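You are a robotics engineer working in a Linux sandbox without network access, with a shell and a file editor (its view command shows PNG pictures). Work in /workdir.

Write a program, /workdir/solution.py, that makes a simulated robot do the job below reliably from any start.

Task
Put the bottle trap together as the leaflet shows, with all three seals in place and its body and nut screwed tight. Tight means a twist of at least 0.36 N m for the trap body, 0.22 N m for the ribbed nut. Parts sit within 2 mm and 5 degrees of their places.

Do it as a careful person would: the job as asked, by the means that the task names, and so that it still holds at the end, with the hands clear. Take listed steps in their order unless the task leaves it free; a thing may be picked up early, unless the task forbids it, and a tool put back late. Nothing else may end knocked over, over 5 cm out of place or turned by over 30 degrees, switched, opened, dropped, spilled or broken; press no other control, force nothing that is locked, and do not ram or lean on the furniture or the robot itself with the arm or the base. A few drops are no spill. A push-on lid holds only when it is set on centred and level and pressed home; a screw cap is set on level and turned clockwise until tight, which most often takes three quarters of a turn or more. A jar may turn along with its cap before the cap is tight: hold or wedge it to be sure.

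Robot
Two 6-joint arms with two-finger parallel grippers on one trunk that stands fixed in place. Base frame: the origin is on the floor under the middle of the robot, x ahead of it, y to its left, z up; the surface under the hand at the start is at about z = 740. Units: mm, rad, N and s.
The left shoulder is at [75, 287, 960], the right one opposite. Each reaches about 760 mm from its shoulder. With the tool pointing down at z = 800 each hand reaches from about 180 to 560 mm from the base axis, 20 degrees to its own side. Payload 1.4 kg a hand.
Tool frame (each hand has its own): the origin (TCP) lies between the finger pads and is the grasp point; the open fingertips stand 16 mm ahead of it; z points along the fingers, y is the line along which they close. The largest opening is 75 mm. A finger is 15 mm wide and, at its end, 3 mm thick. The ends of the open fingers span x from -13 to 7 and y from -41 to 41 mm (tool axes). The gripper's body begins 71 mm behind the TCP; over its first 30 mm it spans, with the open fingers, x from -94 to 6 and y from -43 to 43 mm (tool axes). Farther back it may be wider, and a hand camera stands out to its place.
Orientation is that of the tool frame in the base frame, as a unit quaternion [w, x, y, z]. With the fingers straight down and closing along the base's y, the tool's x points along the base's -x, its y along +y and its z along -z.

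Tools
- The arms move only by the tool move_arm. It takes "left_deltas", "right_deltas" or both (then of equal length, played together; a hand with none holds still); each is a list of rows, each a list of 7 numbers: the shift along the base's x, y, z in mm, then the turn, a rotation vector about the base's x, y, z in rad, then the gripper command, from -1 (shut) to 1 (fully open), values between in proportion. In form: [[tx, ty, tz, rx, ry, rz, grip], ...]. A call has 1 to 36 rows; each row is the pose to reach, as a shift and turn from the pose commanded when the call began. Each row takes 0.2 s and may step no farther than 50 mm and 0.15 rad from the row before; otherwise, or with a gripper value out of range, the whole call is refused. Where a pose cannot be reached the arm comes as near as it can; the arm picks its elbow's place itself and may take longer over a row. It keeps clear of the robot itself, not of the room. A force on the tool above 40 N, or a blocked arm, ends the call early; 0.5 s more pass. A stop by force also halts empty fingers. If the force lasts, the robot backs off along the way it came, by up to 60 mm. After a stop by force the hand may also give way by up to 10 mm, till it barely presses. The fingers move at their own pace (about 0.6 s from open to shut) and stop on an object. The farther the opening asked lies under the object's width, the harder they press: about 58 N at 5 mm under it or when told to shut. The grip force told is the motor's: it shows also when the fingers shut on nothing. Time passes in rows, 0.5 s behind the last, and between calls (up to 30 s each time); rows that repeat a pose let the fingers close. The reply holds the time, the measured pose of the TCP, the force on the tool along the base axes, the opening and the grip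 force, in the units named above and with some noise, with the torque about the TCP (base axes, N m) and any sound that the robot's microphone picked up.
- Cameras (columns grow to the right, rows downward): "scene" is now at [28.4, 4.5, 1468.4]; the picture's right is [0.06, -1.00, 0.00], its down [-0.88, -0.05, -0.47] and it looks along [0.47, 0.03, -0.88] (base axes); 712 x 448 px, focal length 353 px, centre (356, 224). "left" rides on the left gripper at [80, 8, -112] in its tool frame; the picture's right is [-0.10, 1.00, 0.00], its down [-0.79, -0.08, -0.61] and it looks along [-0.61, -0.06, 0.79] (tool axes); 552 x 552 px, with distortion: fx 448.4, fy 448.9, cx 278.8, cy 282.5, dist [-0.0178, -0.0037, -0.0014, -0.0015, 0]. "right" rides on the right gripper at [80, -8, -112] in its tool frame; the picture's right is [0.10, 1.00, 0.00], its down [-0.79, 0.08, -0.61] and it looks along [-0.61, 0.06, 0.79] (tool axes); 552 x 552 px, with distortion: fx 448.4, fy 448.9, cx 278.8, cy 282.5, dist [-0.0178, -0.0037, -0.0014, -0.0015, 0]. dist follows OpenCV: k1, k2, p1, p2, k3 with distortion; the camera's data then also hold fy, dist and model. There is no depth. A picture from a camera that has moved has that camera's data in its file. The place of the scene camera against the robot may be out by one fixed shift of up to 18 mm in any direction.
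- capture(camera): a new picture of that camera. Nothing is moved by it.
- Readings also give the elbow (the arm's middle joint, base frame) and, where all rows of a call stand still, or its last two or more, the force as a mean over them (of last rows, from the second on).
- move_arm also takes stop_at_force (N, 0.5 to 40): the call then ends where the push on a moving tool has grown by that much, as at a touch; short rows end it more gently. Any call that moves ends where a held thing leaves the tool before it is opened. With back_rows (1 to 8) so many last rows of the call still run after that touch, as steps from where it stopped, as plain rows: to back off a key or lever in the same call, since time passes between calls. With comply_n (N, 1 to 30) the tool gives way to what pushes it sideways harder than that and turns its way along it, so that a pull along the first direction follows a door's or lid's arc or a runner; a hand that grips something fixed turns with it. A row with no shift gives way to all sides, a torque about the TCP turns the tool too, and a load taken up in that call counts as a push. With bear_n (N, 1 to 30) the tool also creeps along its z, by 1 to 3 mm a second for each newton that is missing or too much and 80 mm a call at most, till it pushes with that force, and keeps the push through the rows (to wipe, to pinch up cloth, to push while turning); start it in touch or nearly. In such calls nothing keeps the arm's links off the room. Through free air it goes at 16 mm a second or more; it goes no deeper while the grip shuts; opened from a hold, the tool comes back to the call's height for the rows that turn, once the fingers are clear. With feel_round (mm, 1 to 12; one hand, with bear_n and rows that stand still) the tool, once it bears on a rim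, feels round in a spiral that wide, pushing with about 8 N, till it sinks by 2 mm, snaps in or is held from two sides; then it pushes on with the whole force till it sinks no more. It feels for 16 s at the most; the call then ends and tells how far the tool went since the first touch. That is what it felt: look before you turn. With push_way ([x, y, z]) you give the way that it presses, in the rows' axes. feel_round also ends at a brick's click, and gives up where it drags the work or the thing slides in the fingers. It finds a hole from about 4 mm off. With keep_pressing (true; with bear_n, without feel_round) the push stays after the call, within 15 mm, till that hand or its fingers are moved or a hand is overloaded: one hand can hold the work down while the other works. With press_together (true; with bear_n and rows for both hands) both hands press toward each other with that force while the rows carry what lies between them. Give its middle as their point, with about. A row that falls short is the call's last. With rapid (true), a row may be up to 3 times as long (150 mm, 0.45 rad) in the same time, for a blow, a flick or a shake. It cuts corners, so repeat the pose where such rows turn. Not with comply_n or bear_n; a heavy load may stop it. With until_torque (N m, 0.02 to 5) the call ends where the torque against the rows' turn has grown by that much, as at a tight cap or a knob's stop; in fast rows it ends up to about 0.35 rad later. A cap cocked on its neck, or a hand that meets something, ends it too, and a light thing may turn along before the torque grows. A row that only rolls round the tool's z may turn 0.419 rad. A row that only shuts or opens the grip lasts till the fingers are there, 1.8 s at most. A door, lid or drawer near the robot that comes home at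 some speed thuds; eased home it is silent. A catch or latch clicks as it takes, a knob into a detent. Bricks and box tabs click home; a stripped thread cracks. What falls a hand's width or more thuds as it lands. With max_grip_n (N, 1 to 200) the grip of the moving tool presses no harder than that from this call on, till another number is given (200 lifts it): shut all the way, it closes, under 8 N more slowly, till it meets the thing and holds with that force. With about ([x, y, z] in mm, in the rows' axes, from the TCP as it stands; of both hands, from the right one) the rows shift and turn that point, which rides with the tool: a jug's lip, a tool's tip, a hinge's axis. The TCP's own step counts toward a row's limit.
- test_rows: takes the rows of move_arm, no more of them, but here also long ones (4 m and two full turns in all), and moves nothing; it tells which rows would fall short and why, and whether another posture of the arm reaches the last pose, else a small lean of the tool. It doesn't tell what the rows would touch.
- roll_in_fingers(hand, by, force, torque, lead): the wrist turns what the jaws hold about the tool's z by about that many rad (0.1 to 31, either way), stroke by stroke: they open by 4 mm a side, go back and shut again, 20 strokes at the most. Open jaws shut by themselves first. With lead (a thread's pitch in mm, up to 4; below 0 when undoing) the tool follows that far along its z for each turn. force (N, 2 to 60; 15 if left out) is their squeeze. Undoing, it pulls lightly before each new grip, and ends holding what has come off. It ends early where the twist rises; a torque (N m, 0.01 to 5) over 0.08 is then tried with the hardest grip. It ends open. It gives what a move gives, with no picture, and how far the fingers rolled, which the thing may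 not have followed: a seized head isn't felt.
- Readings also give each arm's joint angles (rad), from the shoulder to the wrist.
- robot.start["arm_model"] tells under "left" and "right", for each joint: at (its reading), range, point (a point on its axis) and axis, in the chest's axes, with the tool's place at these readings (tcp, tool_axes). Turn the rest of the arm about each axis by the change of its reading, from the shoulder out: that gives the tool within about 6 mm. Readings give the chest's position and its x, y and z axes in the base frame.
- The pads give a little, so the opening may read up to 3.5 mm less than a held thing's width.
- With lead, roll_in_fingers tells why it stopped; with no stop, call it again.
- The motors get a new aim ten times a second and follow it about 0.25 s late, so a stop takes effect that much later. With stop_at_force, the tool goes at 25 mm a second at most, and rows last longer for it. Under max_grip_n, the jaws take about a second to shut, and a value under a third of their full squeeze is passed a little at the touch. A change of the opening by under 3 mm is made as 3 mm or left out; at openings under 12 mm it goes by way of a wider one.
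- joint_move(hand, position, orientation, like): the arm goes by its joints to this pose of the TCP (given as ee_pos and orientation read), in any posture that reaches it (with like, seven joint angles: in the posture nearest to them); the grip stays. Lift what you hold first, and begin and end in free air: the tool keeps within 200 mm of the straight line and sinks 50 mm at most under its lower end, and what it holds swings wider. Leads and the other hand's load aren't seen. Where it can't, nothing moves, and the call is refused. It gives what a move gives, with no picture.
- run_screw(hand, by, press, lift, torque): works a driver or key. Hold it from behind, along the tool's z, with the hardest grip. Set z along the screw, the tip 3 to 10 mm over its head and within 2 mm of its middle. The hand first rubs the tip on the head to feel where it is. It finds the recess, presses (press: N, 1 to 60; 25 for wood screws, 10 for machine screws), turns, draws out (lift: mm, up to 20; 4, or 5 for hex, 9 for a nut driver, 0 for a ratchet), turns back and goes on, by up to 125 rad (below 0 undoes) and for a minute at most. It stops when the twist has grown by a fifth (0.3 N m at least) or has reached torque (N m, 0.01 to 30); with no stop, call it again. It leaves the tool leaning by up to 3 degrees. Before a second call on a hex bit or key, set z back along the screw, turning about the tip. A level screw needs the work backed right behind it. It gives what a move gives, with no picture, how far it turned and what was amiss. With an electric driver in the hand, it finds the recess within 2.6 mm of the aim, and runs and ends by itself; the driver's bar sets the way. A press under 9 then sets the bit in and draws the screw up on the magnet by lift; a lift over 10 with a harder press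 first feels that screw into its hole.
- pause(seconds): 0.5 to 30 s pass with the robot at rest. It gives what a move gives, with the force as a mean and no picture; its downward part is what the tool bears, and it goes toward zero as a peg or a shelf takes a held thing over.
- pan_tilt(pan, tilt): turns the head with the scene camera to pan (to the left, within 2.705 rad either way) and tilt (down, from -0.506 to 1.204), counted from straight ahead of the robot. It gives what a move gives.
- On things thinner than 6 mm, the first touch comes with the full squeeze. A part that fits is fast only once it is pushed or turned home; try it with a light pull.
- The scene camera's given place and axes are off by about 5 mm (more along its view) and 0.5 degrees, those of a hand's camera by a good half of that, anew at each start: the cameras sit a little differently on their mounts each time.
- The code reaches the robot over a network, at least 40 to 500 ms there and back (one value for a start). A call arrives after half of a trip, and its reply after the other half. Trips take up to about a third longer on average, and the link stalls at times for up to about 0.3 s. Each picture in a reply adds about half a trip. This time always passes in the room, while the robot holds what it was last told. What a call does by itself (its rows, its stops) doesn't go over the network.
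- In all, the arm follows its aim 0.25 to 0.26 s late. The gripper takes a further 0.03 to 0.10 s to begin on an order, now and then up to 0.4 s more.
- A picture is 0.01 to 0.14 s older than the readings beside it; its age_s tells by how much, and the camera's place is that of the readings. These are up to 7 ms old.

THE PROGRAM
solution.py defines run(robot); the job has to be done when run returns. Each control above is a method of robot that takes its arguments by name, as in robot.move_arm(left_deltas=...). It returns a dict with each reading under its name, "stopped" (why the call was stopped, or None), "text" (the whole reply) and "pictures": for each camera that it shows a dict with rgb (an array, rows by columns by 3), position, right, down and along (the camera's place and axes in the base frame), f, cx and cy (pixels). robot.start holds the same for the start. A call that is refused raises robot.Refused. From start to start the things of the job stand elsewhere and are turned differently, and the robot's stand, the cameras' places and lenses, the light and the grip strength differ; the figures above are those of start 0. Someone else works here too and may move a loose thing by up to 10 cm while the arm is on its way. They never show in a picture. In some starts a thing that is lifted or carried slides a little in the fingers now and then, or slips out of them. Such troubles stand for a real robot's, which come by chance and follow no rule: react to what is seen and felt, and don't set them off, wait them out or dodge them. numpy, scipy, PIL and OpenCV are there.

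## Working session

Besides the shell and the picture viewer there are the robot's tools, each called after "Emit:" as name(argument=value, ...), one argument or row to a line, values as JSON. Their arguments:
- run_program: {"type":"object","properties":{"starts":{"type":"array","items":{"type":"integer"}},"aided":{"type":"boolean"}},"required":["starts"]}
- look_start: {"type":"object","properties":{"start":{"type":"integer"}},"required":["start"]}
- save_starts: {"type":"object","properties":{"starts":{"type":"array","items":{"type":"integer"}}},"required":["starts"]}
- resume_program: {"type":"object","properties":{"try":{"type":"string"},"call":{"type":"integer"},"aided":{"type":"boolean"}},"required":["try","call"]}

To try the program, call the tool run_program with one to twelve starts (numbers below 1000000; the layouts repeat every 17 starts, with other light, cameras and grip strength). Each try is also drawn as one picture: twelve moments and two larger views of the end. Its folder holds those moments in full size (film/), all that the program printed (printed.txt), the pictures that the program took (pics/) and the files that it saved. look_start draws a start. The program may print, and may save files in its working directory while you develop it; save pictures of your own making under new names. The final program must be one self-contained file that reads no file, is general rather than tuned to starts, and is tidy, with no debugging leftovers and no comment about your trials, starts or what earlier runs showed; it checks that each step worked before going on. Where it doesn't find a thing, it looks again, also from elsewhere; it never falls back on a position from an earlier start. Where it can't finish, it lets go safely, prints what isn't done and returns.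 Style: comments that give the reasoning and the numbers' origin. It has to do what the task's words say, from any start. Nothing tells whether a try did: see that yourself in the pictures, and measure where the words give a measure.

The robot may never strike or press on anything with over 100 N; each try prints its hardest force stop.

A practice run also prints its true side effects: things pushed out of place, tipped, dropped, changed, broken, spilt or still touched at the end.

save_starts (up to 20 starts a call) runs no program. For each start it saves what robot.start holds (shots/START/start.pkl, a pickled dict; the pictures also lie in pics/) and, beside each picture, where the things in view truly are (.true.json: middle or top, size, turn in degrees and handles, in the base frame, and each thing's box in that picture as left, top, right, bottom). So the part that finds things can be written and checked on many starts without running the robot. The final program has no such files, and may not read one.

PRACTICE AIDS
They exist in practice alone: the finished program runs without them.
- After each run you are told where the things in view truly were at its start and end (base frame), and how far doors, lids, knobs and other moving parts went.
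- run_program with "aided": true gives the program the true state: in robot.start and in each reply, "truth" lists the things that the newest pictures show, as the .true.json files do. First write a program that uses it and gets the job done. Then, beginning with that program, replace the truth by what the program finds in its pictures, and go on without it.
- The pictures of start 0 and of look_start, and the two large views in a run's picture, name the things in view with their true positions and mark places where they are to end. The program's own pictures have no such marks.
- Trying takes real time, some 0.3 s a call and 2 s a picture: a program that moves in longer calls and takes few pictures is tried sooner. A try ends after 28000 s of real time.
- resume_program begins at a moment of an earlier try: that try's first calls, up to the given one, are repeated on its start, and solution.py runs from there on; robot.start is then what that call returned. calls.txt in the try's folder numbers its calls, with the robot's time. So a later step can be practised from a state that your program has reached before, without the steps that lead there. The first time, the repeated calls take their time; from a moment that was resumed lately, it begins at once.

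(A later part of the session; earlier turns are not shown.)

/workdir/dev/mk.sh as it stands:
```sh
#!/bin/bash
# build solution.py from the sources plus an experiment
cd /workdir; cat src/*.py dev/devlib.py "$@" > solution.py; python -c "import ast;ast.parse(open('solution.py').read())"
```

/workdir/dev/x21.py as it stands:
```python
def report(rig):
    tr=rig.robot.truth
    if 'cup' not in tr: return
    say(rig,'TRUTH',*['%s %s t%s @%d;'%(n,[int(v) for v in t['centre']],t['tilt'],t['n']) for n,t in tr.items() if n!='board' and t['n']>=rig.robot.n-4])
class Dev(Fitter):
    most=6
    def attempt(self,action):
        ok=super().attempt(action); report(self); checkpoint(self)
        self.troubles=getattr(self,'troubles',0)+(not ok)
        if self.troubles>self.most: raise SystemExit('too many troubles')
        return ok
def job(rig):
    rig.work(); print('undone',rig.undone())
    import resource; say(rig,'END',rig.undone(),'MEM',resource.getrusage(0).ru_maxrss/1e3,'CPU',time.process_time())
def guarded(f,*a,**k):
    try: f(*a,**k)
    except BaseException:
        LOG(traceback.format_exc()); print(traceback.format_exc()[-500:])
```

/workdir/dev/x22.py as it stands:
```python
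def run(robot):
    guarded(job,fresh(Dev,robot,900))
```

```bash
cd /workdir; cat src/i_job.py
```

```text
# ---------------------------------------------------------------------------------------------------------------
# The job.

# The leaflet's steps 2 to 8, after the cup has been stood up. Heights are those of the part's middle over that of
# its base: where its lower end comes to a narrow mouth, where it rests, and where it ends when screwed down.
# The twists (N m) are those asked for plus 0.2, twice what the joints' friction can add to the reading.
Step = collections.namedtuple("Step", "base mouths rest home twist")
STEPS = {
    "seal": Step("cup", [28.2], 17.4, 17.4, None),
    "body": Step("cup", [70.0], 65.3, 59.5, 0.36 + 0.2),
    "tube": Step("body", [89.5, 73.2], -11.5, -11.5, None),
    "cone": Step("body", [44.8], 41.2, 41.2, None),
    "nut": Step("body", [54.0], 45.6, 38.4, 0.22 + 0.2),
    "pipe": Step("body", [89.0], 69.7, 69.7, None),
    "washer": Step("pipe", [43.6], 38.0, 38.0, None),
}
PITCH = 3.0
HOLD = Grasp(-15.0, 55.5, 200, play=20)  # the cup by its ribs, against the twist


def clockwise(angles):
    return np.array([pose(rotation=turn(-Z * angle)) for angle in angles])


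def height_over_cup(name):
    return 0.0 if name == "cup" else STEPS[name].home + height_over_cup(STEPS[name].base)


def lowest_held(name, tip):
    """How far down a part can be taken: to its rest, unless the fingertips come to the rim of its base before that."""
    return max(STEPS[name].rest - 1, PARTS[STEPS[name].base].half + 1.5 - tip)


class Fitter(Handler):
    def __init__(self, robot):
        super().__init__(robot)
        self.cup = self.parts["cup"]
        # Names of the parts whose threads hold, that are tight, and that have yet to be seen on their seats.
        self.caught, self.tight, self.unchecked = set(), set(), set()
        self.shaken = False

    def base(self, part):
        return self.parts[STEPS[part.name].base]

    def placing(self, part):
        """The part's pose in the axes of its base."""
        return inv(self.base(part).pose()) @ part.pose()

    def undone(self):
        return [name for name, step in STEPS.items() if self.parts[name].parent is not self.parts[step.base]
                or name in self.unchecked or step.twist and name not in self.tight]

    def loose(self):
        """Names of the parts that lie on the assembly with nothing screwed on over them."""
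        names = itertools.takewhile(lambda name: name not in self.caught, reversed(STEPS))
        return {name for name in names if self.parts[name].root() is self.cup}

    def pin(self, frame, reference, T, shifts, tilt):
        """Take in, as if measured, that the frame has about this place and axis in the reference's axes."""
        seen = coaxial(self.world.relative(frame, reference)[0], T)
        self.world.observe(frame, reference, seen, np.linalg.inv(spread_of(shifts, (tilt, tilt, 1000))))

    # -- Where to build

    def arc(self, hand, part, T, tool):
        """The tool's poses on the longest arc through which the hand can turn the part at pose T clockwise."""
        poses = T @ clockwise(np.arange(0, 4 * np.pi, 0.1)) @ tool
        able = self.ease(hand, poses, GRASPS[part.name][0].opening, [part, *self.family(self.cup)]) > 0.2
        return max(np.split(poses, np.flatnonzero(~able)), key=len)[1:]

    def due(self):
        """The parts to be fitted before the assembly is moved again, which is when one has been screwed on."""
        names = self.undone()
        last = next((k for k, name in enumerate(names) if STEPS[name].twist), len(names))
        return [self.parts[name] for name in names[:last + 1]]

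    def turn_worth(self, site):
        """How much of the wrist's 3.8 rad could be used to start the next thread with the cup at this pose."""
        part = self.due()[-1]
        if not STEPS[part.name].twist:
            return 0.0
        T = raised(site, height_over_cup(part.name) + 20)  # it is lifted after the turn
        return min(max(len(self.arc(hand, part, T, GRASPS[part.name][0].plumb)) for hand in self.hands) / 10, 3.8)

    def fetch_worth(self, site):
        """How well the parts that are due could be taken, and be fitted from there, with the cup at this pose."""
        truly, worth = (self.cup.parent, self.cup.local), 0.0
        self.cup.parent, self.cup.local = GROUND, site
        for part in self.due():
            step, here = STEPS[part.name], [part.pose()]
            low = lowest_held(part.name, GRASPS[part.name][0].tip) + 2
            if part.root() is not self.cup:
                plan, = self.plans(part, here, [raised(site, height_over_cup(step.base) + low)], step.mouths[0] + 20 - low)
                take = plan.ease if plan.ease > 0.3 else self.plans(part, here, here, grasps=None)[0].ease
                worth += np.clip(plan.worth, 0, 0.8) + 6 * np.clip(take, 0, 0.3)
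        self.cup.parent, self.cup.local = truly
        return worth

    def stand_up(self):
        """Have the cup stand, with what is on it, where there is room and the next parts can be fitted."""
        hand, here = self.holder(self.cup), inv(self.board.pose()) @ self.cup.pose()
        upright = not hand and here[2, 2] > np.cos(6 * DEG)
        if upright and (self.loose() or any(each.load for each in self.hands)):
            return self.stands()  # moving it would spill what lies loose on it, or keep a busy hand waiting
        if not hand:
            self.put_down()
        handle = hand.load if hand else self.parts[next((name for name in ("nut", "body") if name in self.caught), "cup")]
        lift = (inv(self.cup.pose()) @ handle.pose())[2, 3]
        sites = self.stops(self.cup, 24)
        if hand:
            ease = np.array([self.roll_ease(hand, T, 25)[1].max() for T in raised(sites, lift)])
        else:
            ease = np.array([plan.ease for plan in self.plans(handle, [handle.pose()], raised(sites, lift))])
        worth = 3 * np.clip(ease, 0, 0.5) - 10 * (ease < 0.05)
        if upright and (np.abs(here[:2, 3]) < BOARD.HALF - 35).all():  # staying is a little better than any move
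            sites, worth = np.r_[sites, [self.cup.pose()]], np.r_[worth, 1.8]
        # Near the robot's middle line the second hand can come to look on.
        worth += np.minimum(self.room(self.cup, sites[:, :3, 3]), 100) / 70 - np.abs(sites[:, 1, 3]) / 300
        worth += [self.turn_worth(site) for site in sites]
        best = max(np.argsort(-worth)[:6], key=lambda k: worth[k] + self.fetch_worth(sites[k]))
        self.log("site", sites[best, :3, 3], self.room(self.cup, sites[best, None, :3, 3]), best, len(ease), worth[best])
        if best < len(ease):
            target = raised(sites[best], lift)
            self.set_down(hand or self.fetch(handle, target, 25), target)
            self.unchecked |= self.loose()
        self.stands()

    def stands(self):
        """The cup is seen to stand; the board tells its height and tilt better than any picture."""
        here = inv(self.board.pose()) @ self.cup.pose()
        if here[2, 2] < np.cos(8 * DEG):
            raise Stuck("the cup does not stand")
        floor = min((0, TABLE - BOARD_TOP), key=lambda height: abs(here[2, 3] - self.cup.shape.half - height))
        self.pin(self.cup, self.board, pose((*here[:2, 3], floor + self.cup.shape.half)), (1000, 1000, 0.4), 0.2)
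        self.cup.standing = True

    # -- Putting a part on

    def watch(self, hand, target, then=(), eye=None):
        """Bring the other hand's camera to look on. A camera judges depth poorly, so it goes to stand at right
        angles to this eye, or else to the working hand's."""
        other = self.other(hand)
        side = unit(np.cross(Z, (eye or hand.eye).pose()[:3, 3] - target))
        wish, stances = [0.6 * Z + side, 0.6 * Z - side], [hand.q, *(hand.solve(T) for T in then)]
        self.travel(other, self.viewpoints(other, target, (255, 290, 330, 380), wish, stances), first=False)

    def look_twice(self, hand, *things):
        """Look with both hands' cameras. Returns the better quality of each part."""
        views = [self.look(each.name, *things) for each in (self.other(hand), hand)]
        self.log("looks", [(thing.name, [view[thing] and round(view[thing], 2) for view in views]) for thing in things])
        return {part: max(view[part] or 0 for view in views) for part in views[0]}

    def aimed_over(self, hand, height):
        """The tool's pose that has its part on the axis of that part's base, at this height."""
        return self.aimed(hand, self.base(hand.load).pose() @ pose(height * Z))

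    def lower_end(self, part):
        """How far the part's lower end is off the axis of its base, and the standard deviation of that."""
        T, spread = self.world.expect(part, self.base(part))
        end = pose(-part.shape.half * Z)
        rate = adjoint(inv(end))[:2]
        return np.hypot(*(T @ end)[:2, 3]), np.sqrt(np.linalg.eigvalsh(rate @ spread @ rate.T)[-1])

    def align(self, hand, height):
        """Hold the part over its base at this height, centred to 0.8 mm: the closest fits have about that play."""
        part, base, other = hand.load, self.base(hand.load), self.other(hand)
        for _ in range(7):
            self.jolt(base, 1, 1)
            self.jolt(part, 1, 1.5)
            seen = self.look_twice(hand, base, part)
            if not any(seen[member] for member in self.family(base)):
                raise self.lose(base)
            self.log("end", part.name, *self.lower_end(part))
            # The hand's own camera may not see the end of a long part, and one view alone errs by up to 5 mm.
            if self.lower_end(part)[1] > 0.75 and self.placing(part)[2, 3] < height + 8:
                self.watch(hand, base.pose()[:3, 3] + base.shape.half * Z, [self.aimed_over(hand, self.lowest(hand))], other.eye)
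                self.look(other.name, base, part)
                self.log("second", part.name, *self.lower_end(part), (other.eye.pose() - base.pose())[:3, 3])
            T = self.placing(part)
            self.log("align", part.name, T[:3, 3], (T @ [0, 0, -part.shape.half, 1])[:2], T[:2, 2] / DEG)
            if seen[part] and self.lower_end(part)[0] < 0.8 and T[2, 3] < height + 2 and T[2, 2] > np.cos(1.5 * DEG):
                return
            if seen[part]:
                self.settle(hand, self.aimed_over(hand, height), 0.6)
        raise Stuck("the %s could not be centred" % part.name)

    def lower(self, hand, height):
        """Take the part down to this height. Tells whether it got there; on a rim the soft arm just lags behind."""
        self.glide(hand, self.aimed_over(hand, height), speed=30, free=False)
        self.log("lower", hand.load.name, height, self.placing(hand.load)[:3, 3], hand.force)
        return self.placing(hand.load)[2, 3] < height + 4

    def wiggle(self, hand, mouth):
        """Feel for the mouth on whose rim the part stands, and tell whether it went in. Aimed 4 mm too low, its end
        goes three times round a circle of 2 mm, and it leans outward by 3 degrees so that its inner side clears."""
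        part, a = hand.load, np.arange(1, 25) * np.pi / 4
        ways = np.c_[np.cos(a), np.sin(a), 0 * a] * np.minimum(np.minimum(a, 2 * (a[-1] - a)) / 4, 1)[:, None]
        end = self.base(part).pose() @ pose((mouth - 4 - part.shape.half) * Z)
        poses = [end @ pose(2 * way, turn(3 * DEG * np.cross(Z, way))) @ pose(part.shape.half * Z) for way in ways]
        self.drive({hand: hand.solve(np.array([self.aimed(hand, T) for T in poses]))})
        self.jolt(self.base(part), 2, 1)
        self.look_twice(hand, self.base(part), part)
        self.log("wiggle", part.name, mouth, self.placing(part)[:3, 3])
        return self.placing(part)[2, 3] < mouth - 2

    def lowest(self, hand):
        """How far down the part can be taken, as it sits in the fingers."""
        corners = np.array([(x, y * hand.opening / 2, 16) for x in (-7, 7) for y in (-1, 1)])
        return lowest_held(hand.load.name, moved(inv(hand.load.pose()) @ hand.pose(), corners)[:, 2].min())

    def insert(self, hand):
        """Bring the part through each mouth and as far down as the fingers can go."""
        name, mouths = hand.load.name, STEPS[hand.load.name].mouths
        if self.lowest(hand) > mouths[0]:  # a ring that has to fall all the way
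            return self.align(hand, self.lowest(hand) + 0.5)
        for mouth in mouths:
            for _ in range(3):
                self.align(hand, mouth + 4.5)
                if self.lower(hand, max(mouth - 8, self.lowest(hand))) or self.wiggle(hand, mouth):
                    break
                self.glide(hand, self.aimed_over(hand, mouth + 4.5), speed=30)
            else:
                raise Stuck("the %s does not go in" % name)
        if self.placing(hand.load)[2, 3] > self.lowest(hand) + 4 and not self.lower(hand, self.lowest(hand)):
            raise Stuck("the %s does not go down" % name)

    def put_on(self, part):
        base, low = self.base(part), lowest_held(part.name, GRASPS[part.name][0].tip) + 2
        rise = STEPS[part.name].mouths[0] + 20 - low
        hand = self.holder(part) or self.fetch(part, raised(base.pose(), low), rise)
        T = self.carry(hand, raised(base.pose(), low), rise)
        self.watch(hand, base.pose()[:3, 3] + base.shape.half * Z, [T, T @ STANDOFF])
        try:
            self.insert(hand)
        except Stuck:
            if hand.holds():
                self.glide(hand, self.aimed_over(hand, low + rise), speed=30)
            raise
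        self.unclasp(hand, hand.width + 16)
        self.deposit(part)
        self.glide(hand, hand.pose() @ STANDOFF)
        self.check_seat(hand, part)

    def deposit(self, part):
        part.hang(self.base(part), 0)
        self.unchecked.add(part.name)

    def look_on(self, part):
        """Bring both cameras to the part. Returns the nearer hand."""
        target = part.pose()[:3, 3] + part.shape.half * Z
        hand = max(self.hands, key=lambda hand: hand.side * target[1])
        self.travel(hand, self.viewpoints(hand, target, (210, 260), Z - 0.6 * X))
        self.watch(hand, target)
        return hand

    def seated(self, hand, part):
        """Whether the part is seen on its seat; it may be anywhere between there and where it was left."""
        base, T, rest = self.base(part), self.placing(part), STEPS[part.name].rest
        spread = spread_of((1.5, 1.5, 1.5 + abs(T[2, 3] - rest) / 2), (4, 4, 5))
        part.reset(base, between(T, coaxial(T, pose(rest * Z)), 0.7), spread)
        part.hang(GROUND, 0)
        self.unchecked.discard(part.name)
        self.jolt(base, 1.5, 2)
        # The tube vanishes in the body, so there only a clear sight of its flange above the rim speaks against it.
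        hidden = part.name == "tube"
        seen = self.look_twice(hand, base) if hidden else self.look_twice(hand, base, part)
        T = self.placing(part)
        self.log("seat", part.name, seen[part], T[:3, 3] - rest * Z, T[:2, 2] / DEG)
        if not any(seen[member] for member in self.family(base)):
< truncated lines 272-287 >
... self.stroke(part), strokes - 1
        seat = coaxial(self.placing(part), pose(STEPS[part.name].rest * Z))
        part.reset(self.base(part), seat, spread_of((0.4, 0.4, 0.5), (0.7, 0.7, 3)))
        self.unchecked.clear()  # what lies under it is in place too

    def stroke(self, part):
        """Press shut fingertips on the side of a cocked ring that hangs on the rim, and draw it off: outward for the
        seal, which goes round its neck, and inward for the others. Returns the hand that did it."""
        base, T, wall = self.base(part), self.placing(part), GRASPS[part.name][0].wall
        outward = 1 if part.name == "seal" else -1
        high = base.pose()[:3, :2] @ unit(-wall * T[:2, 2] - outward * T[:2, 3])
        axis = part.pose()[:3, 2]
        top = part.pose()[:3, 3] + wall * unit(high - (high @ axis) * axis) + part.shape.half * Z
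        tilts = np.arange(-45, 46, 15) * DEG
        poses = np.array([pose(top) @ ROLLS @ pose(rotation=DOWN @ turn(Y * tilt)) @ pose((7 * np.sign(tilt), 0, -16))
                          for tilt in tilts])
        liking = 0.3 * np.abs(poses[..., :3, 1] @ high) - 0.2 * np.abs(tilts)[:, None]  # narrow side to the rim
        options = []
        for hand in self.hands:
            ease = self.access(hand, raised(poses, 5), (0, 0), 25, [part], not hand.load)
            worth = np.where(ease > 0, ease + liking, -1)
            options.append((worth.max(), hand, poses.reshape(-1, 4, 4)[worth.argmax()]))
        worth, hand, T = max(options, key=lambda option: option[0])
        self.log("stroke", part.name, hand.name, worth, high, T[:3, 1], T[:3, 2])
        hand.grip, tool = -1.0 if worth > 0 else hand.grip, inv(part.pose()) @ T
        if worth <= 0 or not self.travel(hand, [hand.solve(T @ STANDOFF)], [T]):
            raise Stuck("the %s lies askew and out of reach" % part.name)
        self.watch(hand, top, [T, raised(T, 40)])
        for height in (20, 6):
            self.jolt(part, 1, 1)
            self.look_twice(hand, base, part)
            self.settle(hand, raised(part.pose() @ tool, height), 1.0)
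        pressed = raised(part.pose() @ tool, -3)  # about 1 N
        self.glide(hand, pressed, speed=30, free=False)
        self.glide(hand, pose(5 * outward * high) @ pressed, speed=30, free=False)
        self.glide(hand, raised(hand.pose(), 40))
        return hand

    # -- Screwing

    def start_thread(self, part):
        """Turn the part by one stroke while leaning on it. The light cup turns along, but by less, so that the thread
        catches; then all can be lifted by it."""
        grasp = GRASPS[part.name][0]
        arcs = {hand: self.arc(hand, part, part.pose(), grasp.plumb) for hand in self.hands}
        hand = max(self.hands, key=lambda hand: len(arcs[hand]) + 0.005 * hand.side * part.pose()[1, 3])
        if len(arcs[hand]) < 15:
            raise Stuck("no hand can turn the " + part.name)
        self.close_in(hand, part, grasp, inv(part.pose()) @ arcs[hand][0], arcs[hand][::8])
        self.clasp(hand, part, grasp, 200)
        stood = self.cup.pose()
        self.pass_to(part, hand)
        q = hand.solve(stood @ clockwise(0.1 * np.arange(len(arcs[hand]))) @ inv(stood) @ hand.pose())
        q = q[hand.kin.leeway(q) > 0.02]
        # The joints are springs: each is aimed as far beyond as its share of 7 N takes.
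        aims = q - 7e-3 * hand.kin.jacobian(q)[:, 2] / hand.STIFFNESS
        self.drive({hand: np.vstack([(hand.aim + aims[0]) / 2, aims[0], aims])})
        self.relax(hand)
        self.glide(hand, raised(hand.pose(), 20))
        self.watch(hand, stood[:3, 3] + 40 * Z)
        picture = self.picture(self.other(hand).name)
        self.measure(picture, self.board)
        view = inv(picture.eye.pose())
        came, stayed = (match(picture, self.cup.shape, view @ T, spread_of(2, 2), self.blockers(view, self.cup)).quality
                        for T in (self.cup.pose(), stood))
        self.log("lifted", part.name, len(arcs[hand]), came, stayed)
        if stayed > came:
            part.hang(hand, 0)
            self.cup.reset(GROUND, stood, spread_of((3, 3, 1), (0.3, 0.3, 10)))
        else:
            self.caught.add(part.name)
            part.doubt(spread_of((0, 0, 1.5), 0))
        if part.name == "nut":
            self.find_outlet([picture, self.picture(hand.name)])

    def find_outlet(self, pictures):
        """The body has turned along with the nut by an unknown angle."""
        body, spread = self.parts["body"], spread_of(1.5, (2, 2, 6))
        views = [(picture, inv(picture.eye.pose())) for picture in pictures]
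        scores = [sum(Fit(picture, body.shape, view @ T, view @ T, spread, self.blockers(view, body)).quality
                      for picture, view in views) for T in body.pose() @ ROLLS]
        self.log("outlet", np.array(scores) * 10)
        body.local = body.local @ ROLLS[np.argmax(scores)]
        body.doubt(spread_of(0, (0, 0, 8)))

    def present(self, hand):
        """Hold the assembly aslant before the chest, and take its cup with the other hand."""
        part, other = hand.load, self.other(hand)
        tool = inv(self.cup.pose()) @ hand.pose()
        options = []
        for x, y, z, lean, way in itertools.product((380, 420), (40, 80), (910, 940), (50, 65), (120, 135)):
            T = pose((x, -hand.side * y, z), turn(Z * hand.side * way * DEG) @ turn(Y * lean * DEG))
            arc, ease = self.arc(hand, part, T, tool), self.access(other, T @ HOLD.level, HOLD.span, 0, self.family(part))
            if len(arc):
                leeway = min(hand.kin.leeway(hand.solve(arc[len(arc) // 2])), other.kin.leeway(other.solve(T @ HOLD.level[ease.argmax()])))
                options.append((min(len(arc) / 38, 1) + ease.max() + leeway, arc[0], T @ HOLD.level))
        _, T, holds = max(options, key=lambda option: option[0])
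        if not self.travel(hand, [hand.solve(T)]):
            raise Stuck("no way to hold the trap up")
        holds = self.cup.pose() @ HOLD.level
        ease = self.access(other, holds, HOLD.span, 0, self.family(part)) + np.minimum(other.kin.leeway(other.solve(holds)), 0.6)
        self.log("station", _, self.cup.pose()[:3, 3], self.cup.pose()[:3, 2], ease.max())
        self.close_in(other, self.cup, HOLD, HOLD.level[ease.argmax()])
        self.clasp(other, self.cup, HOLD, HOLD.force)
        self.pass_to(self.cup, other)

    def roll_path(self, hand, T, axis, way):
        """Joint angles at every 0.02 rad while the tool turns from pose T about the axis, as far as the wrist goes."""
        q = hand.solve(axis @ clockwise(way * 0.02 * np.arange(300)) @ inv(axis) @ T)
        return q[:20 + np.argmax(hand.kin.leeway(q[20:]) < 0.05)]

    def regrip(self, hand, part):
        """Turn the open hand back and take the part again."""
        grasp = GRASPS[part.name][0]
        self.jolt(part, 1, 1.5)
        self.look_twice(hand, self.cup, part)
        path = self.roll_path(hand, coaxial(hand.pose(), part.pose() @ grasp.plumb), part.pose(), -1)
        self.follow({hand: np.vstack([hand.q, path[::4]])})
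        self.clasp(hand, part, grasp, 200)

    def wind(self, hand, part):
        """Turn the part till its twist is reached or the wrist is at its end, and tell which. It runs on till the
        torque rises, and is then tightened in steps, reading the twist at both wrists."""
        axis, wanted = part.pose(), STEPS[part.name].twist
        path = self.roll_path(hand, hand.pose(), axis, 1)
        k, twist = 0, 0.0
        while twist < wanted and k < len(path) - 1:
            if twist < 0.15 and k < len(path) - 6:
                self.drive({hand: path[k + 5::5]}, until_torque=0.2)
                k = np.abs(path[:, 5] - hand.q[5]).argmin()
            # Thread and arms together give way by a radian for 1.6 to 2.5 N m.
            k = min(k + int(np.clip((wanted - twist) / 2.5 / 0.02, 1, 6)), len(path) - 1)
            self.drive({hand: path[[k, k]]})
            twist = (hand.moment - self.other(hand).moment) @ axis[:3, 2] / 2
            self.log("wind", k * 0.02 / DEG, twist, hand.moment @ axis[:3, 2])
        turned = abs(hand.q[5] - path[0, 5])
        part.local = part.local @ pose(-PITCH * turned / (2 * np.pi) * Z, turn(-Z * turned))
        part.doubt(spread_of((0, 0, 0.3), (0, 0, 4)))
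        return twist >= wanted

    def tighten(self, part):
        if not any(hand.load is self.cup for hand in self.hands):
            self.present(self.holder(part))
        hand, keeper = sorted(self.hands, key=lambda hand: hand.load is self.cup)
        for _ in range(8):  # about four strokes are needed
            if not hand.load:
                self.regrip(hand, part)
            if self.wind(hand, part):
                break
            self.unclasp(hand, GRASPS[part.name][0].opening)
        else:
            raise Stuck("the %s does not get tight" % part.name)
        self.relax(hand)
        self.hand_over(keeper)
        # A thread that has been started askew gets tight early.
        self.log("tight", part.name, part.local[:3, 3])
        home = coaxial(part.local, pose(STEPS[part.name].home * Z))
        part.reset(part.parent, home, spread_of((0.3, 0.3, 1.5), (0.3, 0.3, 6)))
        self.look_twice(hand, self.cup, part)
        self.log("home", part.name, part.local[:3, 3])
        if part.local[2, 3] > (home[2, 3] + STEPS[part.name].rest) / 2:
            raise Stuck("the %s binds before it is home" % part.name)
        self.pin(part, part.parent, home, 0.3, 0.3)
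        self.tight.add(part.name)

    def hand_over(self, keeper):
        """Leave the assembly to the hand that turned it."""
        self.unclasp(keeper, HOLD.opening)
        self.pass_to(self.cup, self.other(keeper))
        self.glide(keeper, keeper.pose() @ STANDOFF)

    # -- The whole

    def take_stock(self):
        """After a mishap: see what the hands still hold. What slipped out over its base may have fallen into place."""
        self.take_reply(self.robot.pause(seconds=1))
        dropped = {hand: hand.load for hand in self.hands if hand.load and not hand.holds()}
        for hand in dropped:
            hand.load = None
        for part in dropped.values():
            if self.holder(part):
                self.pass_to(part, self.holder(part))
            elif part.root() is not self.cup and self.over_seat(part):
                self.deposit(part)
            else:
                self.lose(part)
        for hand, part in dropped.items():
            self.fingers(hand, GRASPS[part.name][0].opening)

    def over_seat(self, part):
        """The tube cannot be seen on its seat, so it only counts once it is in the mouth."""
        T = self.placing(part)
        return np.hypot(*T[:2, 3]) < 10 and T[2, 3] < STEPS[part.name].mouths[0] + 25 * (part.name != "tube")

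    def audit(self):
        """A part that two pictures in a row should have shown, and did not, has been moved."""
        for part in self.parts.values():
            if part.misses > 1 and part.known:
                self.log("audit", part.name)
                part.misses = 0
                if part.name in self.loose():
                    self.unchecked.add(part.name)
                else:
                    self.lose(part)

    def recover(self, lost):
        """Find the parts that have not been seen yet, else the first of the lost ones."""
        new, body = [part for part in lost if part.lost_at is None], self.parts["body"]
        if new:
            return self.find(new)
        self.find([body if lost[0] is body.root() else lost[0]], lost[0].lost_at)  # the body hides the cup under it
        if lost[0] is self.cup:
            self.unchecked |= self.loose()

    def advance(self):
        """Do the first thing that is still to do."""
        self.audit()
        part = self.parts[self.undone()[0]]
        lost = [other for other in self.parts.values() if other is other.root() and not other.known]
        if not self.leaflet.known:
            self.begin()
        elif lost:
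            self.recover(lost)
        elif self.unchecked:
            top = self.parts[max(self.unchecked, key=list(STEPS).index)]
            self.check_seat(self.look_on(top), top)
        elif part.name in self.caught and self.holder(part):
            self.tighten(part)
        elif not self.cup.standing:
            self.stand_up()
        elif part.parent is self.base(part):
            self.start_thread(part)
        else:
            self.put_on(part)

    def put_down(self):
        """Put down whatever is held."""
        for hand in self.hands:
            if hand.load is self.cup and self.other(hand).load:
                self.hand_over(hand)
        for hand in self.hands:
            if hand.load:
                stops = self.stops(hand.load, 14, 4)
                ease = np.array([self.roll_ease(hand, T, 25)[1].max() for T in stops])
                self.set_down(hand, stops[np.argmax(np.minimum(ease, 0.1 + 0.4 * stops[:, 2, 2]))])  # standing, if it can

    def start_afresh(self):
        """Empty the hands and think again about where the cup should stand."""
        self.cup.standing = False
        self.put_down()

    def let_go(self):
        """The last resort: sink straight down till hand or load nearly touches something, and open."""
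        for hand in self.hands:
            if hand.load:
                poses = np.array([raised(hand.pose(), -depth) for depth in range(0, 300, 4)])
                q = hand.solve(poses)
                clear = (self.clearance(hand, q, cargo=self.cargo(hand)) > 0) & (hand.kin.leeway(q) > 0)
                self.glide(hand, poses[max(clear.argmin() - 1, 0)], speed=30)
                self.release(hand)

    def attempt(self, action):
        """Tells whether the action went through. After one that did not, stock is taken first."""
        try:
            if self.shaken:
                self.take_stock()
            self.shaken = False
            action()
        except (Stuck, self.robot.Refused, ValueError) as mishap:
            print("Mishap:", mishap)
            self.log("TROUBLE", repr(mishap), isinstance(mishap, ValueError) and traceback.format_exc())
            self.shaken = True
        return not self.shaken

    def finish(self):
        """Leave nothing in the hands, and take them away."""
        for part in self.parts.values():
            part.found = True  # nothing more is sought, so what is missing is taken to be where it was last
        if not (self.attempt(self.put_down) or self.attempt(self.put_down)):
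            self.attempt(self.let_go)
        self.attempt(lambda: self.park(*self.hands))

    def work(self):
        mishaps = in_a_row = 0
        while self.undone() and mishaps < 15:
            in_a_row = 0 if self.attempt(self.advance) else in_a_row + 1
            mishaps += in_a_row > 0
            if in_a_row and in_a_row % 2 == 0:
                self.attempt(self.start_afresh)
        self.finish()
```

```bash
cd /workdir; dev/mk.sh dev/x21.py dev/x22.py; cp -r src dev/src_033; cat dev/devlib.py | head -120
```

```text
# ---- development only
import pickle,time,os,traceback
np.set_printoptions(precision=1,suppress=True,linewidth=200)
NAMES={'trap cup':'cup','cup seal':'seal','trap body':'body','dip tube':'tube','cone washer':'cone','ribbed nut':'nut','inlet pipe':'pipe','flat washer':'washer','trap parts board':'board'}
SS=np.array([1,1,1,DEG,DEG,DEG])
def LOG(*a):
    with open('log.txt','a') as f: print(*[round(float(x),2) if isinstance(x,(float,np.floating)) else x for x in a],file=f)
class Recorder:
    def __init__(s,robot,limit=900,keep=True):
        s.r=robot; s.start=robot.start; s.n=0; s.limit=limit; s.truth={}; s.t=0; s.t0=time.time(); s.keep=keep; s.Refused=robot.Refused
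        s.note('start',{},robot.start)
    def note(s,name,kw,r):
        s.t=r.get('time_s',s.t)
        for t in r.get('truth',[]):
            if t['name'] in NAMES: s.truth[NAMES[t['name']]]=dict(t,n=s.n)
        if s.keep:
            with open('replies.pkl','ab') as f: pickle.dump((name,kw,dict(r)),f)
        ex=[l for l in r.get('text','').split('\n') if l and not l.startswith(('left_','right_','chest','head','time_s','left joints','right joints'))]
        if ex and name not in('capture','start'): LOG('   TEXT',s.n,ex)
    def __getattr__(s,name):
        if name.startswith('__') or name=='r': raise AttributeError(name)
        def call(**kw):
            s.n+=1
            if s.n>s.limit: raise SystemExit('too many calls')
            r=getattr(s.r,name)(**kw); s.note(name,kw,r); return r
        return call
def say(rig,*a): LOG('[%d %.0f/%.0f]'%(rig.robot.n,rig.robot.t,time.time()-rig.robot.t0),*a)
Rig.log=say
def truepose(n,t):
    if n=='board': return pose(t['centre'][:2]+[750],turn(Z*t['yaw']*DEG))
    R=turn(Z*t['yaw']*DEG)@turn(X*t['tilt']*DEG)
    return pose(t['centre']-13.5*R[:,0]*(n=='body'),R)
def priors(rig):
    tr=rig.robot.truth
    D=rig.board.pose()@inv(truepose('board',tr['board']))
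    for n,p in rig.parts.items():
        if n in tr:
            T=D@truepose(n,tr[n]); p.reset(GROUND,T,level_spread(T,4,1 if n=='body' else .5,3 if n=='body' else .3,3)); p.found=True
def tru(rig,*names):
    say(rig,'TRUTH',*['%s %s tilt %s yaw %s @%d;'%(n,t['centre'],t['tilt'],t['yaw'],t['n']) for n in names for t in [rig.robot.truth[n]]])
_mask=Rig.mask
def _keep(self,picture):
    _mask(self,picture); self.last_picture=picture
Rig.mask=_keep
_look=Rig.look
def _looked(self,camera,*things,**kw):
    r=_look(self,camera,*things,**kw); P=self.last_picture
    im=np.clip(P.rgb*(150/max(np.percentile(P.rgb,90),1)),0,255).astype(np.uint8); im=cv2.resize(im,None,fx=2,fy=2)
    view=inv(P.eye.pose())
    for t in [self.board,*self.parts.values()]:
        if t.known:
            for u,v in Outline(P,t.shape,view@t.pose(),self.blockers(view,t)).pixels:
                cv2.circle(im,(int(round(2*u+.5)),int(round(2*v+.5))),1,(0,255,0) if r.get(t) else (255,0,255),-1)
    cv2.imwrite('o%03d.jpg'%self.robot.n,im[:,:,::-1],[1,85])
    with open('looks.pkl','ab') as f: pickle.dump(dict(n=self.robot.n,camera=camera,f=P.f,centre=P.centre,rgb=P.rgb.astype(np.float16),free=np.packbits(P.free),poses={k:view@t.pose() for k,t in self.parts.items() if t.known},quality={t.name:q for t,q in r.items()}),f)
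    return r
Rig.look=_looked
def frames(rig):
    d={'ground':GROUND,'board':rig.board,'leaflet':rig.leaflet,**rig.parts}
    for h in rig.hands: d.update({h.name:h,h.name+'_base':h.base})
    d.update({k+'_eye':e for k,e in rig.eyes.items()})
    return d
def checkpoint(rig):
    F=frames(rig); name={id(v):k for k,v in F.items()}
    def pack(o): return {k:('@',name[id(v)]) if id(v) in name else v for k,v in vars(o).items() if id(v) in name or v is None or isinstance(v,(set,np.ndarray,float,int,bool,np.floating,np.bool_))}
    st={k:pack(o) for k,o in F.items()}; st['rig']=pack(rig)
    pickle.dump((st,rig.world.cov,rig.robot.n,rig.robot.truth),open('cp%03d.pkl'%rig.robot.n,'wb')); say(rig,'CHECKPOINT')
def restore(cls,robot,folder,call,limit=900):
    st,cov,n,truth=pickle.load(open('/workdir/runs/%s/cp%03d.pkl'%(folder,call),'rb'))
    k=folder.split('start')[1]; first=pickle.load(open('/workdir/runs/%s/start.pkl'%folder,'rb'))
    rec=Recorder(robot,limit); rec.start=first; rec.n=n; rec.truth=truth
    pickle.dump(first,open('start.pkl','wb'))
    rig=cls(rec); F=frames(rig); F['rig']=rig
    for k,d in st.items():
        for a,v in d.items(): setattr(F[k],a,F[v[1]] if isinstance(v,tuple) else v)
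    rig.world.cov=cov
    for h in rig.hands: h.tool=None
    return rig
def fresh(cls,robot,limit=900):
    pickle.dump(dict(robot.start),open('start.pkl','wb'))
    return cls(Recorder(robot,limit))
```

Emit:
run_program(
  starts=[51,54,57,61,56,58,50,52],
  aided=true,
)

```text
start 51: the program ran to its end; ended at 797 s after 394 calls; force stops 0; side effects: none; picture: runs/033_start51/film.png
truly, at the start (base frame, mm): trap cup middle [447.0, -210.0, 777.0], turned -107.0 degrees; cup seal middle [374.0, 176.0, 761.0], turned -85.0 degrees; dip tube middle [522.0, 172.0, 798.0], turned 132.0 degrees; cone washer middle [394.0, -44.0, 763.0], turned -85.0 degrees; inlet pipe middle [275.0, -123.0, 760.0], turned -79.0 degrees; flat washer middle [403.0, -133.0, 761.0], turned -85.0 degrees; trap body middle [364.0, 268.0, 776.0], turned 84.0 degrees; ribbed nut middle [590.0, -41.0, 757.0], turned -166.0 degrees; trap parts board middle [434.0, 66.0, 752.0], turned -85.0 degrees
truly, at the end (base frame, mm): trap cup middle [438.0, 17.0, 777.0], turned 114.0 degrees; cup seal middle [438.0, 16.0, 794.0], turned 159.0 degrees; cone washer middle [437.0, 18.0, 877.0], turned 107.0 degrees; inlet pipe middle [438.0, 18.0, 906.0], turned 100.0 degrees; flat washer middle [438.0, 18.0, 944.0], turned -49.0 degrees; trap body middle [438.0, 4.0, 836.0], turned -90.0 degrees; ribbed nut middle [438.0, 17.0, 875.0], turned -135.0 degrees; trap parts board middle [434.0, 66.0, 752.0], turned -85.0 degrees
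undone []

start 54: the program ran to its end; ended at 786 s after 415 calls; force stops 0; side effects: none; picture: runs/033_start54/film.png
truly, at the start (base frame, mm): trap cup middle [441.0, 15.0, 777.0], turned 102.0 degrees; cup seal middle [346.0, 175.0, 761.0], turned -90.0 degrees; dip tube middle [580.0, 266.0, 757.0], turned -88.0 degrees; cone washer middle [346.0, -45.0, 763.0], turned -90.0 degrees; inlet pipe middle [204.0, -35.0, 755.0], turned 90.0 degrees; flat washer middle [346.0, -135.0, 761.0], turned -90.0 degrees; trap body middle [544.0, 108.0, 773.0], turned -18.0 degrees; ribbed nut middle [529.0, 15.0, 759.0], turned 58.0 degrees; trap parts board middle [396.0, 60.0, 752.0], turned -90.0 degrees
truly, at the end (base frame, mm): trap cup middle [394.0, 33.0, 777.0], turned 24.0 degrees; cup seal middle [395.0, 33.0, 794.0], turned 158.0 degrees; dip tube middle [394.0, 33.0, 825.0], turned 116.0 degrees; cone washer middle [393.0, 33.0, 877.0], turned -126.0 degrees; inlet pipe middle [204.0, -35.0, 755.0], turned 90.0 degrees; flat washer middle [346.0, -135.0, 761.0], turned -90.0 degrees; trap body middle [396.0, 46.0, 836.0], turned 82.0 degrees; ribbed nut middle [394.0, 33.0, 875.0], turned 153.0 degrees; trap parts board middle [396.0, 60.0, 752.0], turned -90.0 degrees; trap leaflet middle [717.0, 108.0, 873.0], turned -94.0 degrees
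Mishap: the cone is not where it was
Mishap: no hand can take the pipe to its place
Mishap: no hand can take the pipe to its place
Mishap: no hand can take the pipe to its place
Mishap: no hand can take the pipe to its place
Mishap: no hand can take the pipe to its place
Mishap: no hand can take the pipe to its place
ry: f(*a,**k)
         ~^^^^^^^^
  File "solution.py", line 2327, in job
    rig.work(); print('undone',rig.undone())
    ~~~~~~~~^^
  File "solution.py", line 2221, in work
    in_a_row = 0 if self.attempt(self.advance) else in_a_row + 1
                    ~~~~~~~~~~~~^^^^^^^^^^^^^^
  File "solution.py", line 2324, in attempt
    if self.troubles>self.most: raise SystemExit('too many troubles')
                                ^^^^^^^^^^^^^^^^^^^^^^^^^^^^^^^^^^^^^
SystemExit: too many troubles

start 57: the program ran to its end; ended at 745 s after 423 calls; force stops 0; side effects: none; picture: runs/033_start57/film.png
truly, at the start (base frame, mm): trap cup middle [468.0, 1.0, 777.0], turned 92.0 degrees; cup seal middle [404.0, 85.0, 761.0], turned -93.0 degrees; cone washer middle [394.0, -134.0, 763.0], turned -93.0 degrees; inlet pipe middle [323.0, -19.0, 791.0], turned -172.0 degrees; flat washer middle [390.0, -224.0, 761.0], turned -93.0 degrees; trap body middle [538.0, 268.0, 770.0], turned 147.0 degrees; ribbed nut middle [592.0, 1.0, 758.0], turned -165.0 degrees; trap parts board middle [449.0, -32.0, 752.0], turned -93.0 degrees
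truly, at the end (base frame, mm): trap cup middle [433.0, -82.0, 777.0], turned 35.0 degrees; cup seal middle [433.0, -82.0, 794.0], turned 11.0 degrees; cone washer middle [434.0, -82.0, 877.0], turned -54.0 degrees; inlet pipe middle [434.0, -82.0, 906.0], turned -163.0 degrees; flat washer middle [435.0, -82.0, 944.0], turned -141.0 degrees; trap body middle [446.0, -77.0, 836.0], turned 23.0 degrees; ribbed nut middle [433.0, -82.0, 875.0], turned 37.0 degrees; trap parts board middle [449.0, -32.0, 752.0], turned -93.0 degrees
undone []

start 61: the program ran to its end; ended at 747 s after 384 calls; force stops 0; side effects: none; picture: runs/033_start61/film.png
truly, at the start (base frame, mm): trap cup middle [413.0, -181.0, 774.0], turned 49.0 degrees; cup seal middle [321.0, 223.0, 761.0], turned -86.0 degrees; dip tube middle [307.0, 104.0, 798.0], turned 127.0 degrees; cone washer middle [337.0, 4.0, 763.0], turned -86.0 degrees; inlet pipe middle [483.0, 144.0, 791.0], turned 12.0 degrees; flat washer middle [344.0, -86.0, 761.0], turned -86.0 degrees; trap body middle [453.0, 325.0, 776.0], turned -171.0 degrees; ribbed nut middle [385.0, 89.0, 759.0], turned -100.0 degrees; trap parts board middle [379.0, 112.0, 752.0], turned -86.0 degrees
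truly, at the end (base frame, mm): trap cup middle [459.0, -34.0, 777.0], turned -33.0 degrees; cup seal middle [459.0, -34.0, 794.0], turned -9.0 degrees; cone washer middle [459.0, -34.0, 877.0], turned 100.0 degrees; inlet pipe middle [459.0, -34.0, 906.0], turned -30.0 degrees; flat washer middle [459.0, -34.0, 944.0], turned -55.0 degrees; trap body middle [465.0, -21.0, 836.0], turned 67.0 degrees; ribbed nut middle [459.0, -34.0, 875.0], turned -54.0 degrees; trap parts board middle [379.0, 112.0, 752.0], turned -86.0 degrees
undone []

start 56: the program ran to its end; ended at 665 s after 328 calls; force stops 0; side effects: none; picture: runs/033_start56/film.png
truly, at the start (base frame, mm): trap cup middle [516.0, -108.0, 777.0], turned 129.0 degrees; cup seal middle [356.0, 74.0, 761.0], turned -87.0 degrees; dip tube middle [473.0, 304.0, 757.0], turned 3.0 degrees; cone washer middle [366.0, -146.0, 763.0], turned -87.0 degrees; inlet pipe middle [322.0, -50.0, 791.0], turned 99.0 degrees; flat washer middle [370.0, -235.0, 761.0], turned -87.0 degrees; trap body middle [480.0, 129.0, 777.0], turned -89.0 degrees; ribbed nut middle [510.0, -272.0, 759.0], turned -132.0 degrees; trap parts board middle [411.0, -38.0, 752.0], turned -87.0 degrees
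truly, at the end (base frame, mm): trap cup middle [373.0, 138.0, 777.0], turned -37.0 degrees; cup seal middle [373.0, 138.0, 794.0], turned 120.0 degrees; dip tube middle [473.0, 304.0, 757.0], turned 3.0 degrees; cone washer middle [366.0, -146.0, 763.0], turned -87.0 degrees; trap body middle [362.0, 145.0, 842.0], turned 148.0 degrees; ribbed nut middle [510.0, -272.0, 759.0], turned -132.0 degrees; trap parts board middle [411.0, -39.0, 752.0], turned -87.0 degrees; trap leaflet middle [718.0, -28.0, 873.0], turned -99.0 degrees
Mishap: the cup is not where it was
Mishap: not found: cup
Mishap: the cup is not where it was
Mishap: not found: cup
Mishap: no hand can take the cup to its place
Mishap: no hand can take the cup to its place
Mishap: no hand can take the cup to its place
ry: f(*a,**k)
         ~^^^^^^^^
  File "solution.py", line 2327, in job
    rig.work(); print('undone',rig.undone())
    ~~~~~~~~^^
  File "solution.py", line 2221, in work
    in_a_row = 0 if self.attempt(self.advance) else in_a_row + 1
                    ~~~~~~~~~~~~^^^^^^^^^^^^^^
  File "solution.py", line 2324, in attempt
    if self.troubles>self.most: raise SystemExit('too many troubles')
                                ^^^^^^^^^^^^^^^^^^^^^^^^^^^^^^^^^^^^^
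SystemExit: too many troubles

start 58: the program ran to its end; ended at 953 s after 450 calls; force stops 0; side effects: none; picture: runs/033_start58/film.png
truly, at the start (base frame, mm): trap cup middle [548.0, 112.0, 774.0], turned -171.0 degrees; cup seal middle [349.0, 74.0, 761.0], turned -92.0 degrees; dip tube middle [208.0, -95.0, 755.0], turned -81.0 degrees; cone washer middle [342.0, -146.0, 763.0], turned -92.0 degrees; inlet pipe middle [444.0, 8.0, 791.0], turned 50.0 degrees; flat washer middle [339.0, -235.0, 761.0], turned -92.0 degrees; trap body middle [471.0, 225.0, 775.0], turned 20.0 degrees; ribbed nut middle [535.0, -89.0, 758.0], turned -38.0 degrees; trap parts board middle [395.0, -42.0, 752.0], turned -92.0 degrees
truly, at the end (base frame, mm): trap cup middle [316.0, 12.0, 777.0], turned 9.0 degrees; inlet pipe middle [316.0, 12.0, 906.0], turned 38.0 degrees; flat washer middle [315.0, 11.0, 944.0], turned -128.0 degrees; trap body middle [305.0, 3.0, 836.0], turned -142.0 degrees; ribbed nut middle [316.0, 12.0, 875.0], turned -157.0 degrees; trap parts board middle [395.0, -42.0, 752.0], turned -92.0 degrees
undone []

start 50: the program ran to its end; ended at 439 s after 245 calls; force stops 0; side effects: none; picture: runs/033_start50/film.png
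truly, at the start (base frame, mm): trap cup middle [474.0, 20.0, 777.0], turned 103.0 degrees; cup seal middle [295.0, 118.0, 761.0], turned -91.0 degrees; dip tube middle [360.0, -88.0, 798.0], turned -110.0 degrees; cone washer middle [293.0, -102.0, 763.0], turned -91.0 degrees; inlet pipe middle [235.0, -35.0, 791.0], turned -116.0 degrees; flat washer middle [292.0, -192.0, 761.0], turned -91.0 degrees; trap body middle [390.0, 253.0, 776.0], turned -122.0 degrees; ribbed nut middle [201.0, -241.0, 758.0], turned 129.0 degrees; trap parts board middle [344.0, 2.0, 752.0], turned -91.0 degrees; trap leaflet middle [654.0, 122.0, 873.0], turned -85.0 degrees
truly, at the end (base frame, mm): trap cup middle [411.0, 53.0, 777.0], turned 132.0 degrees; cup seal middle [410.0, 54.0, 794.0], turned 93.0 degrees; dip tube middle [411.0, 53.0, 825.0], turned -83.0 degrees; cone washer middle [411.0, 53.0, 877.0], turned -166.0 degrees; inlet pipe middle [235.0, -35.0, 791.0], turned -116.0 degrees; flat washer middle [292.0, -192.0, 761.0], turned -91.0 degrees; trap body middle [424.0, 53.0, 836.0], turned 1.0 degrees; ribbed nut middle [201.0, -241.0, 758.0], turned 129.0 degrees; trap parts board middle [344.0, 2.0, 752.0], turned -91.0 degrees; trap leaflet middle [654.0, 122.0, 873.0], turned -85.0 degrees
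Mishap: no hand can take the nut to its place
Mishap: no hand can take the nut to its place
Mishap: no hand can take the nut to its place
Mishap: no hand can take the nut to its place
Mishap: no hand can take the nut to its place
Mishap: no hand can take the nut to its place
Mishap: no hand can take the nut to its place
ry: f(*a,**k)
         ~^^^^^^^^
  File "solution.py", line 2327, in job
    rig.work(); print('undone',rig.undone())
    ~~~~~~~~^^
  File "solution.py", line 2221, in work
    in_a_row = 0 if self.attempt(self.advance) else in_a_row + 1
                    ~~~~~~~~~~~~^^^^^^^^^^^^^^
  File "solution.py", line 2324, in attempt
    if self.troubles>self.most: raise SystemExit('too many troubles')
                                ^^^^^^^^^^^^^^^^^^^^^^^^^^^^^^^^^^^^^
SystemExit: too many troubles

start 52: the program ran to its end; ended at 672 s after 353 calls; force stops 0; side effects: none; picture: runs/033_start52/film.png
truly, at the start (base frame, mm): trap cup middle [474.0, -28.0, 777.0], turned -57.0 degrees; cup seal middle [283.0, 85.0, 761.0], turned -84.0 degrees; dip tube middle [234.0, -38.0, 798.0], turned 170.0 degrees; cone washer middle [307.0, -134.0, 763.0], turned -84.0 degrees; inlet pipe middle [436.0, -248.0, 791.0], turned -157.0 degrees; flat washer middle [317.0, -224.0, 761.0], turned -84.0 degrees; trap body middle [404.0, 124.0, 779.0], turned -63.0 degrees; ribbed nut middle [264.0, -293.0, 759.0], turned 14.0 degrees; trap parts board middle [345.0, -24.0, 752.0], turned -84.0 degrees; trap leaflet middle [673.0, -15.0, 873.0], turned -83.0 degrees
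truly, at the end (base frame, mm): trap cup middle [282.0, -23.0, 777.0], turned -11.0 degrees; cup seal middle [282.0, -22.0, 794.0], turned 174.0 degrees; inlet pipe middle [282.0, -23.0, 906.0], turned -111.0 degrees; flat washer middle [282.0, -22.0, 944.0], turned -129.0 degrees; trap body middle [277.0, -35.0, 836.0], turned -113.0 degrees; ribbed nut middle [282.0, -23.0, 875.0], turned -104.0 degrees; trap parts board middle [345.0, -24.0, 752.0], turned -84.0 degrees; red tape gun middle [340.0, 694.0, 769.0], turned 10.0 degrees
undone []
```

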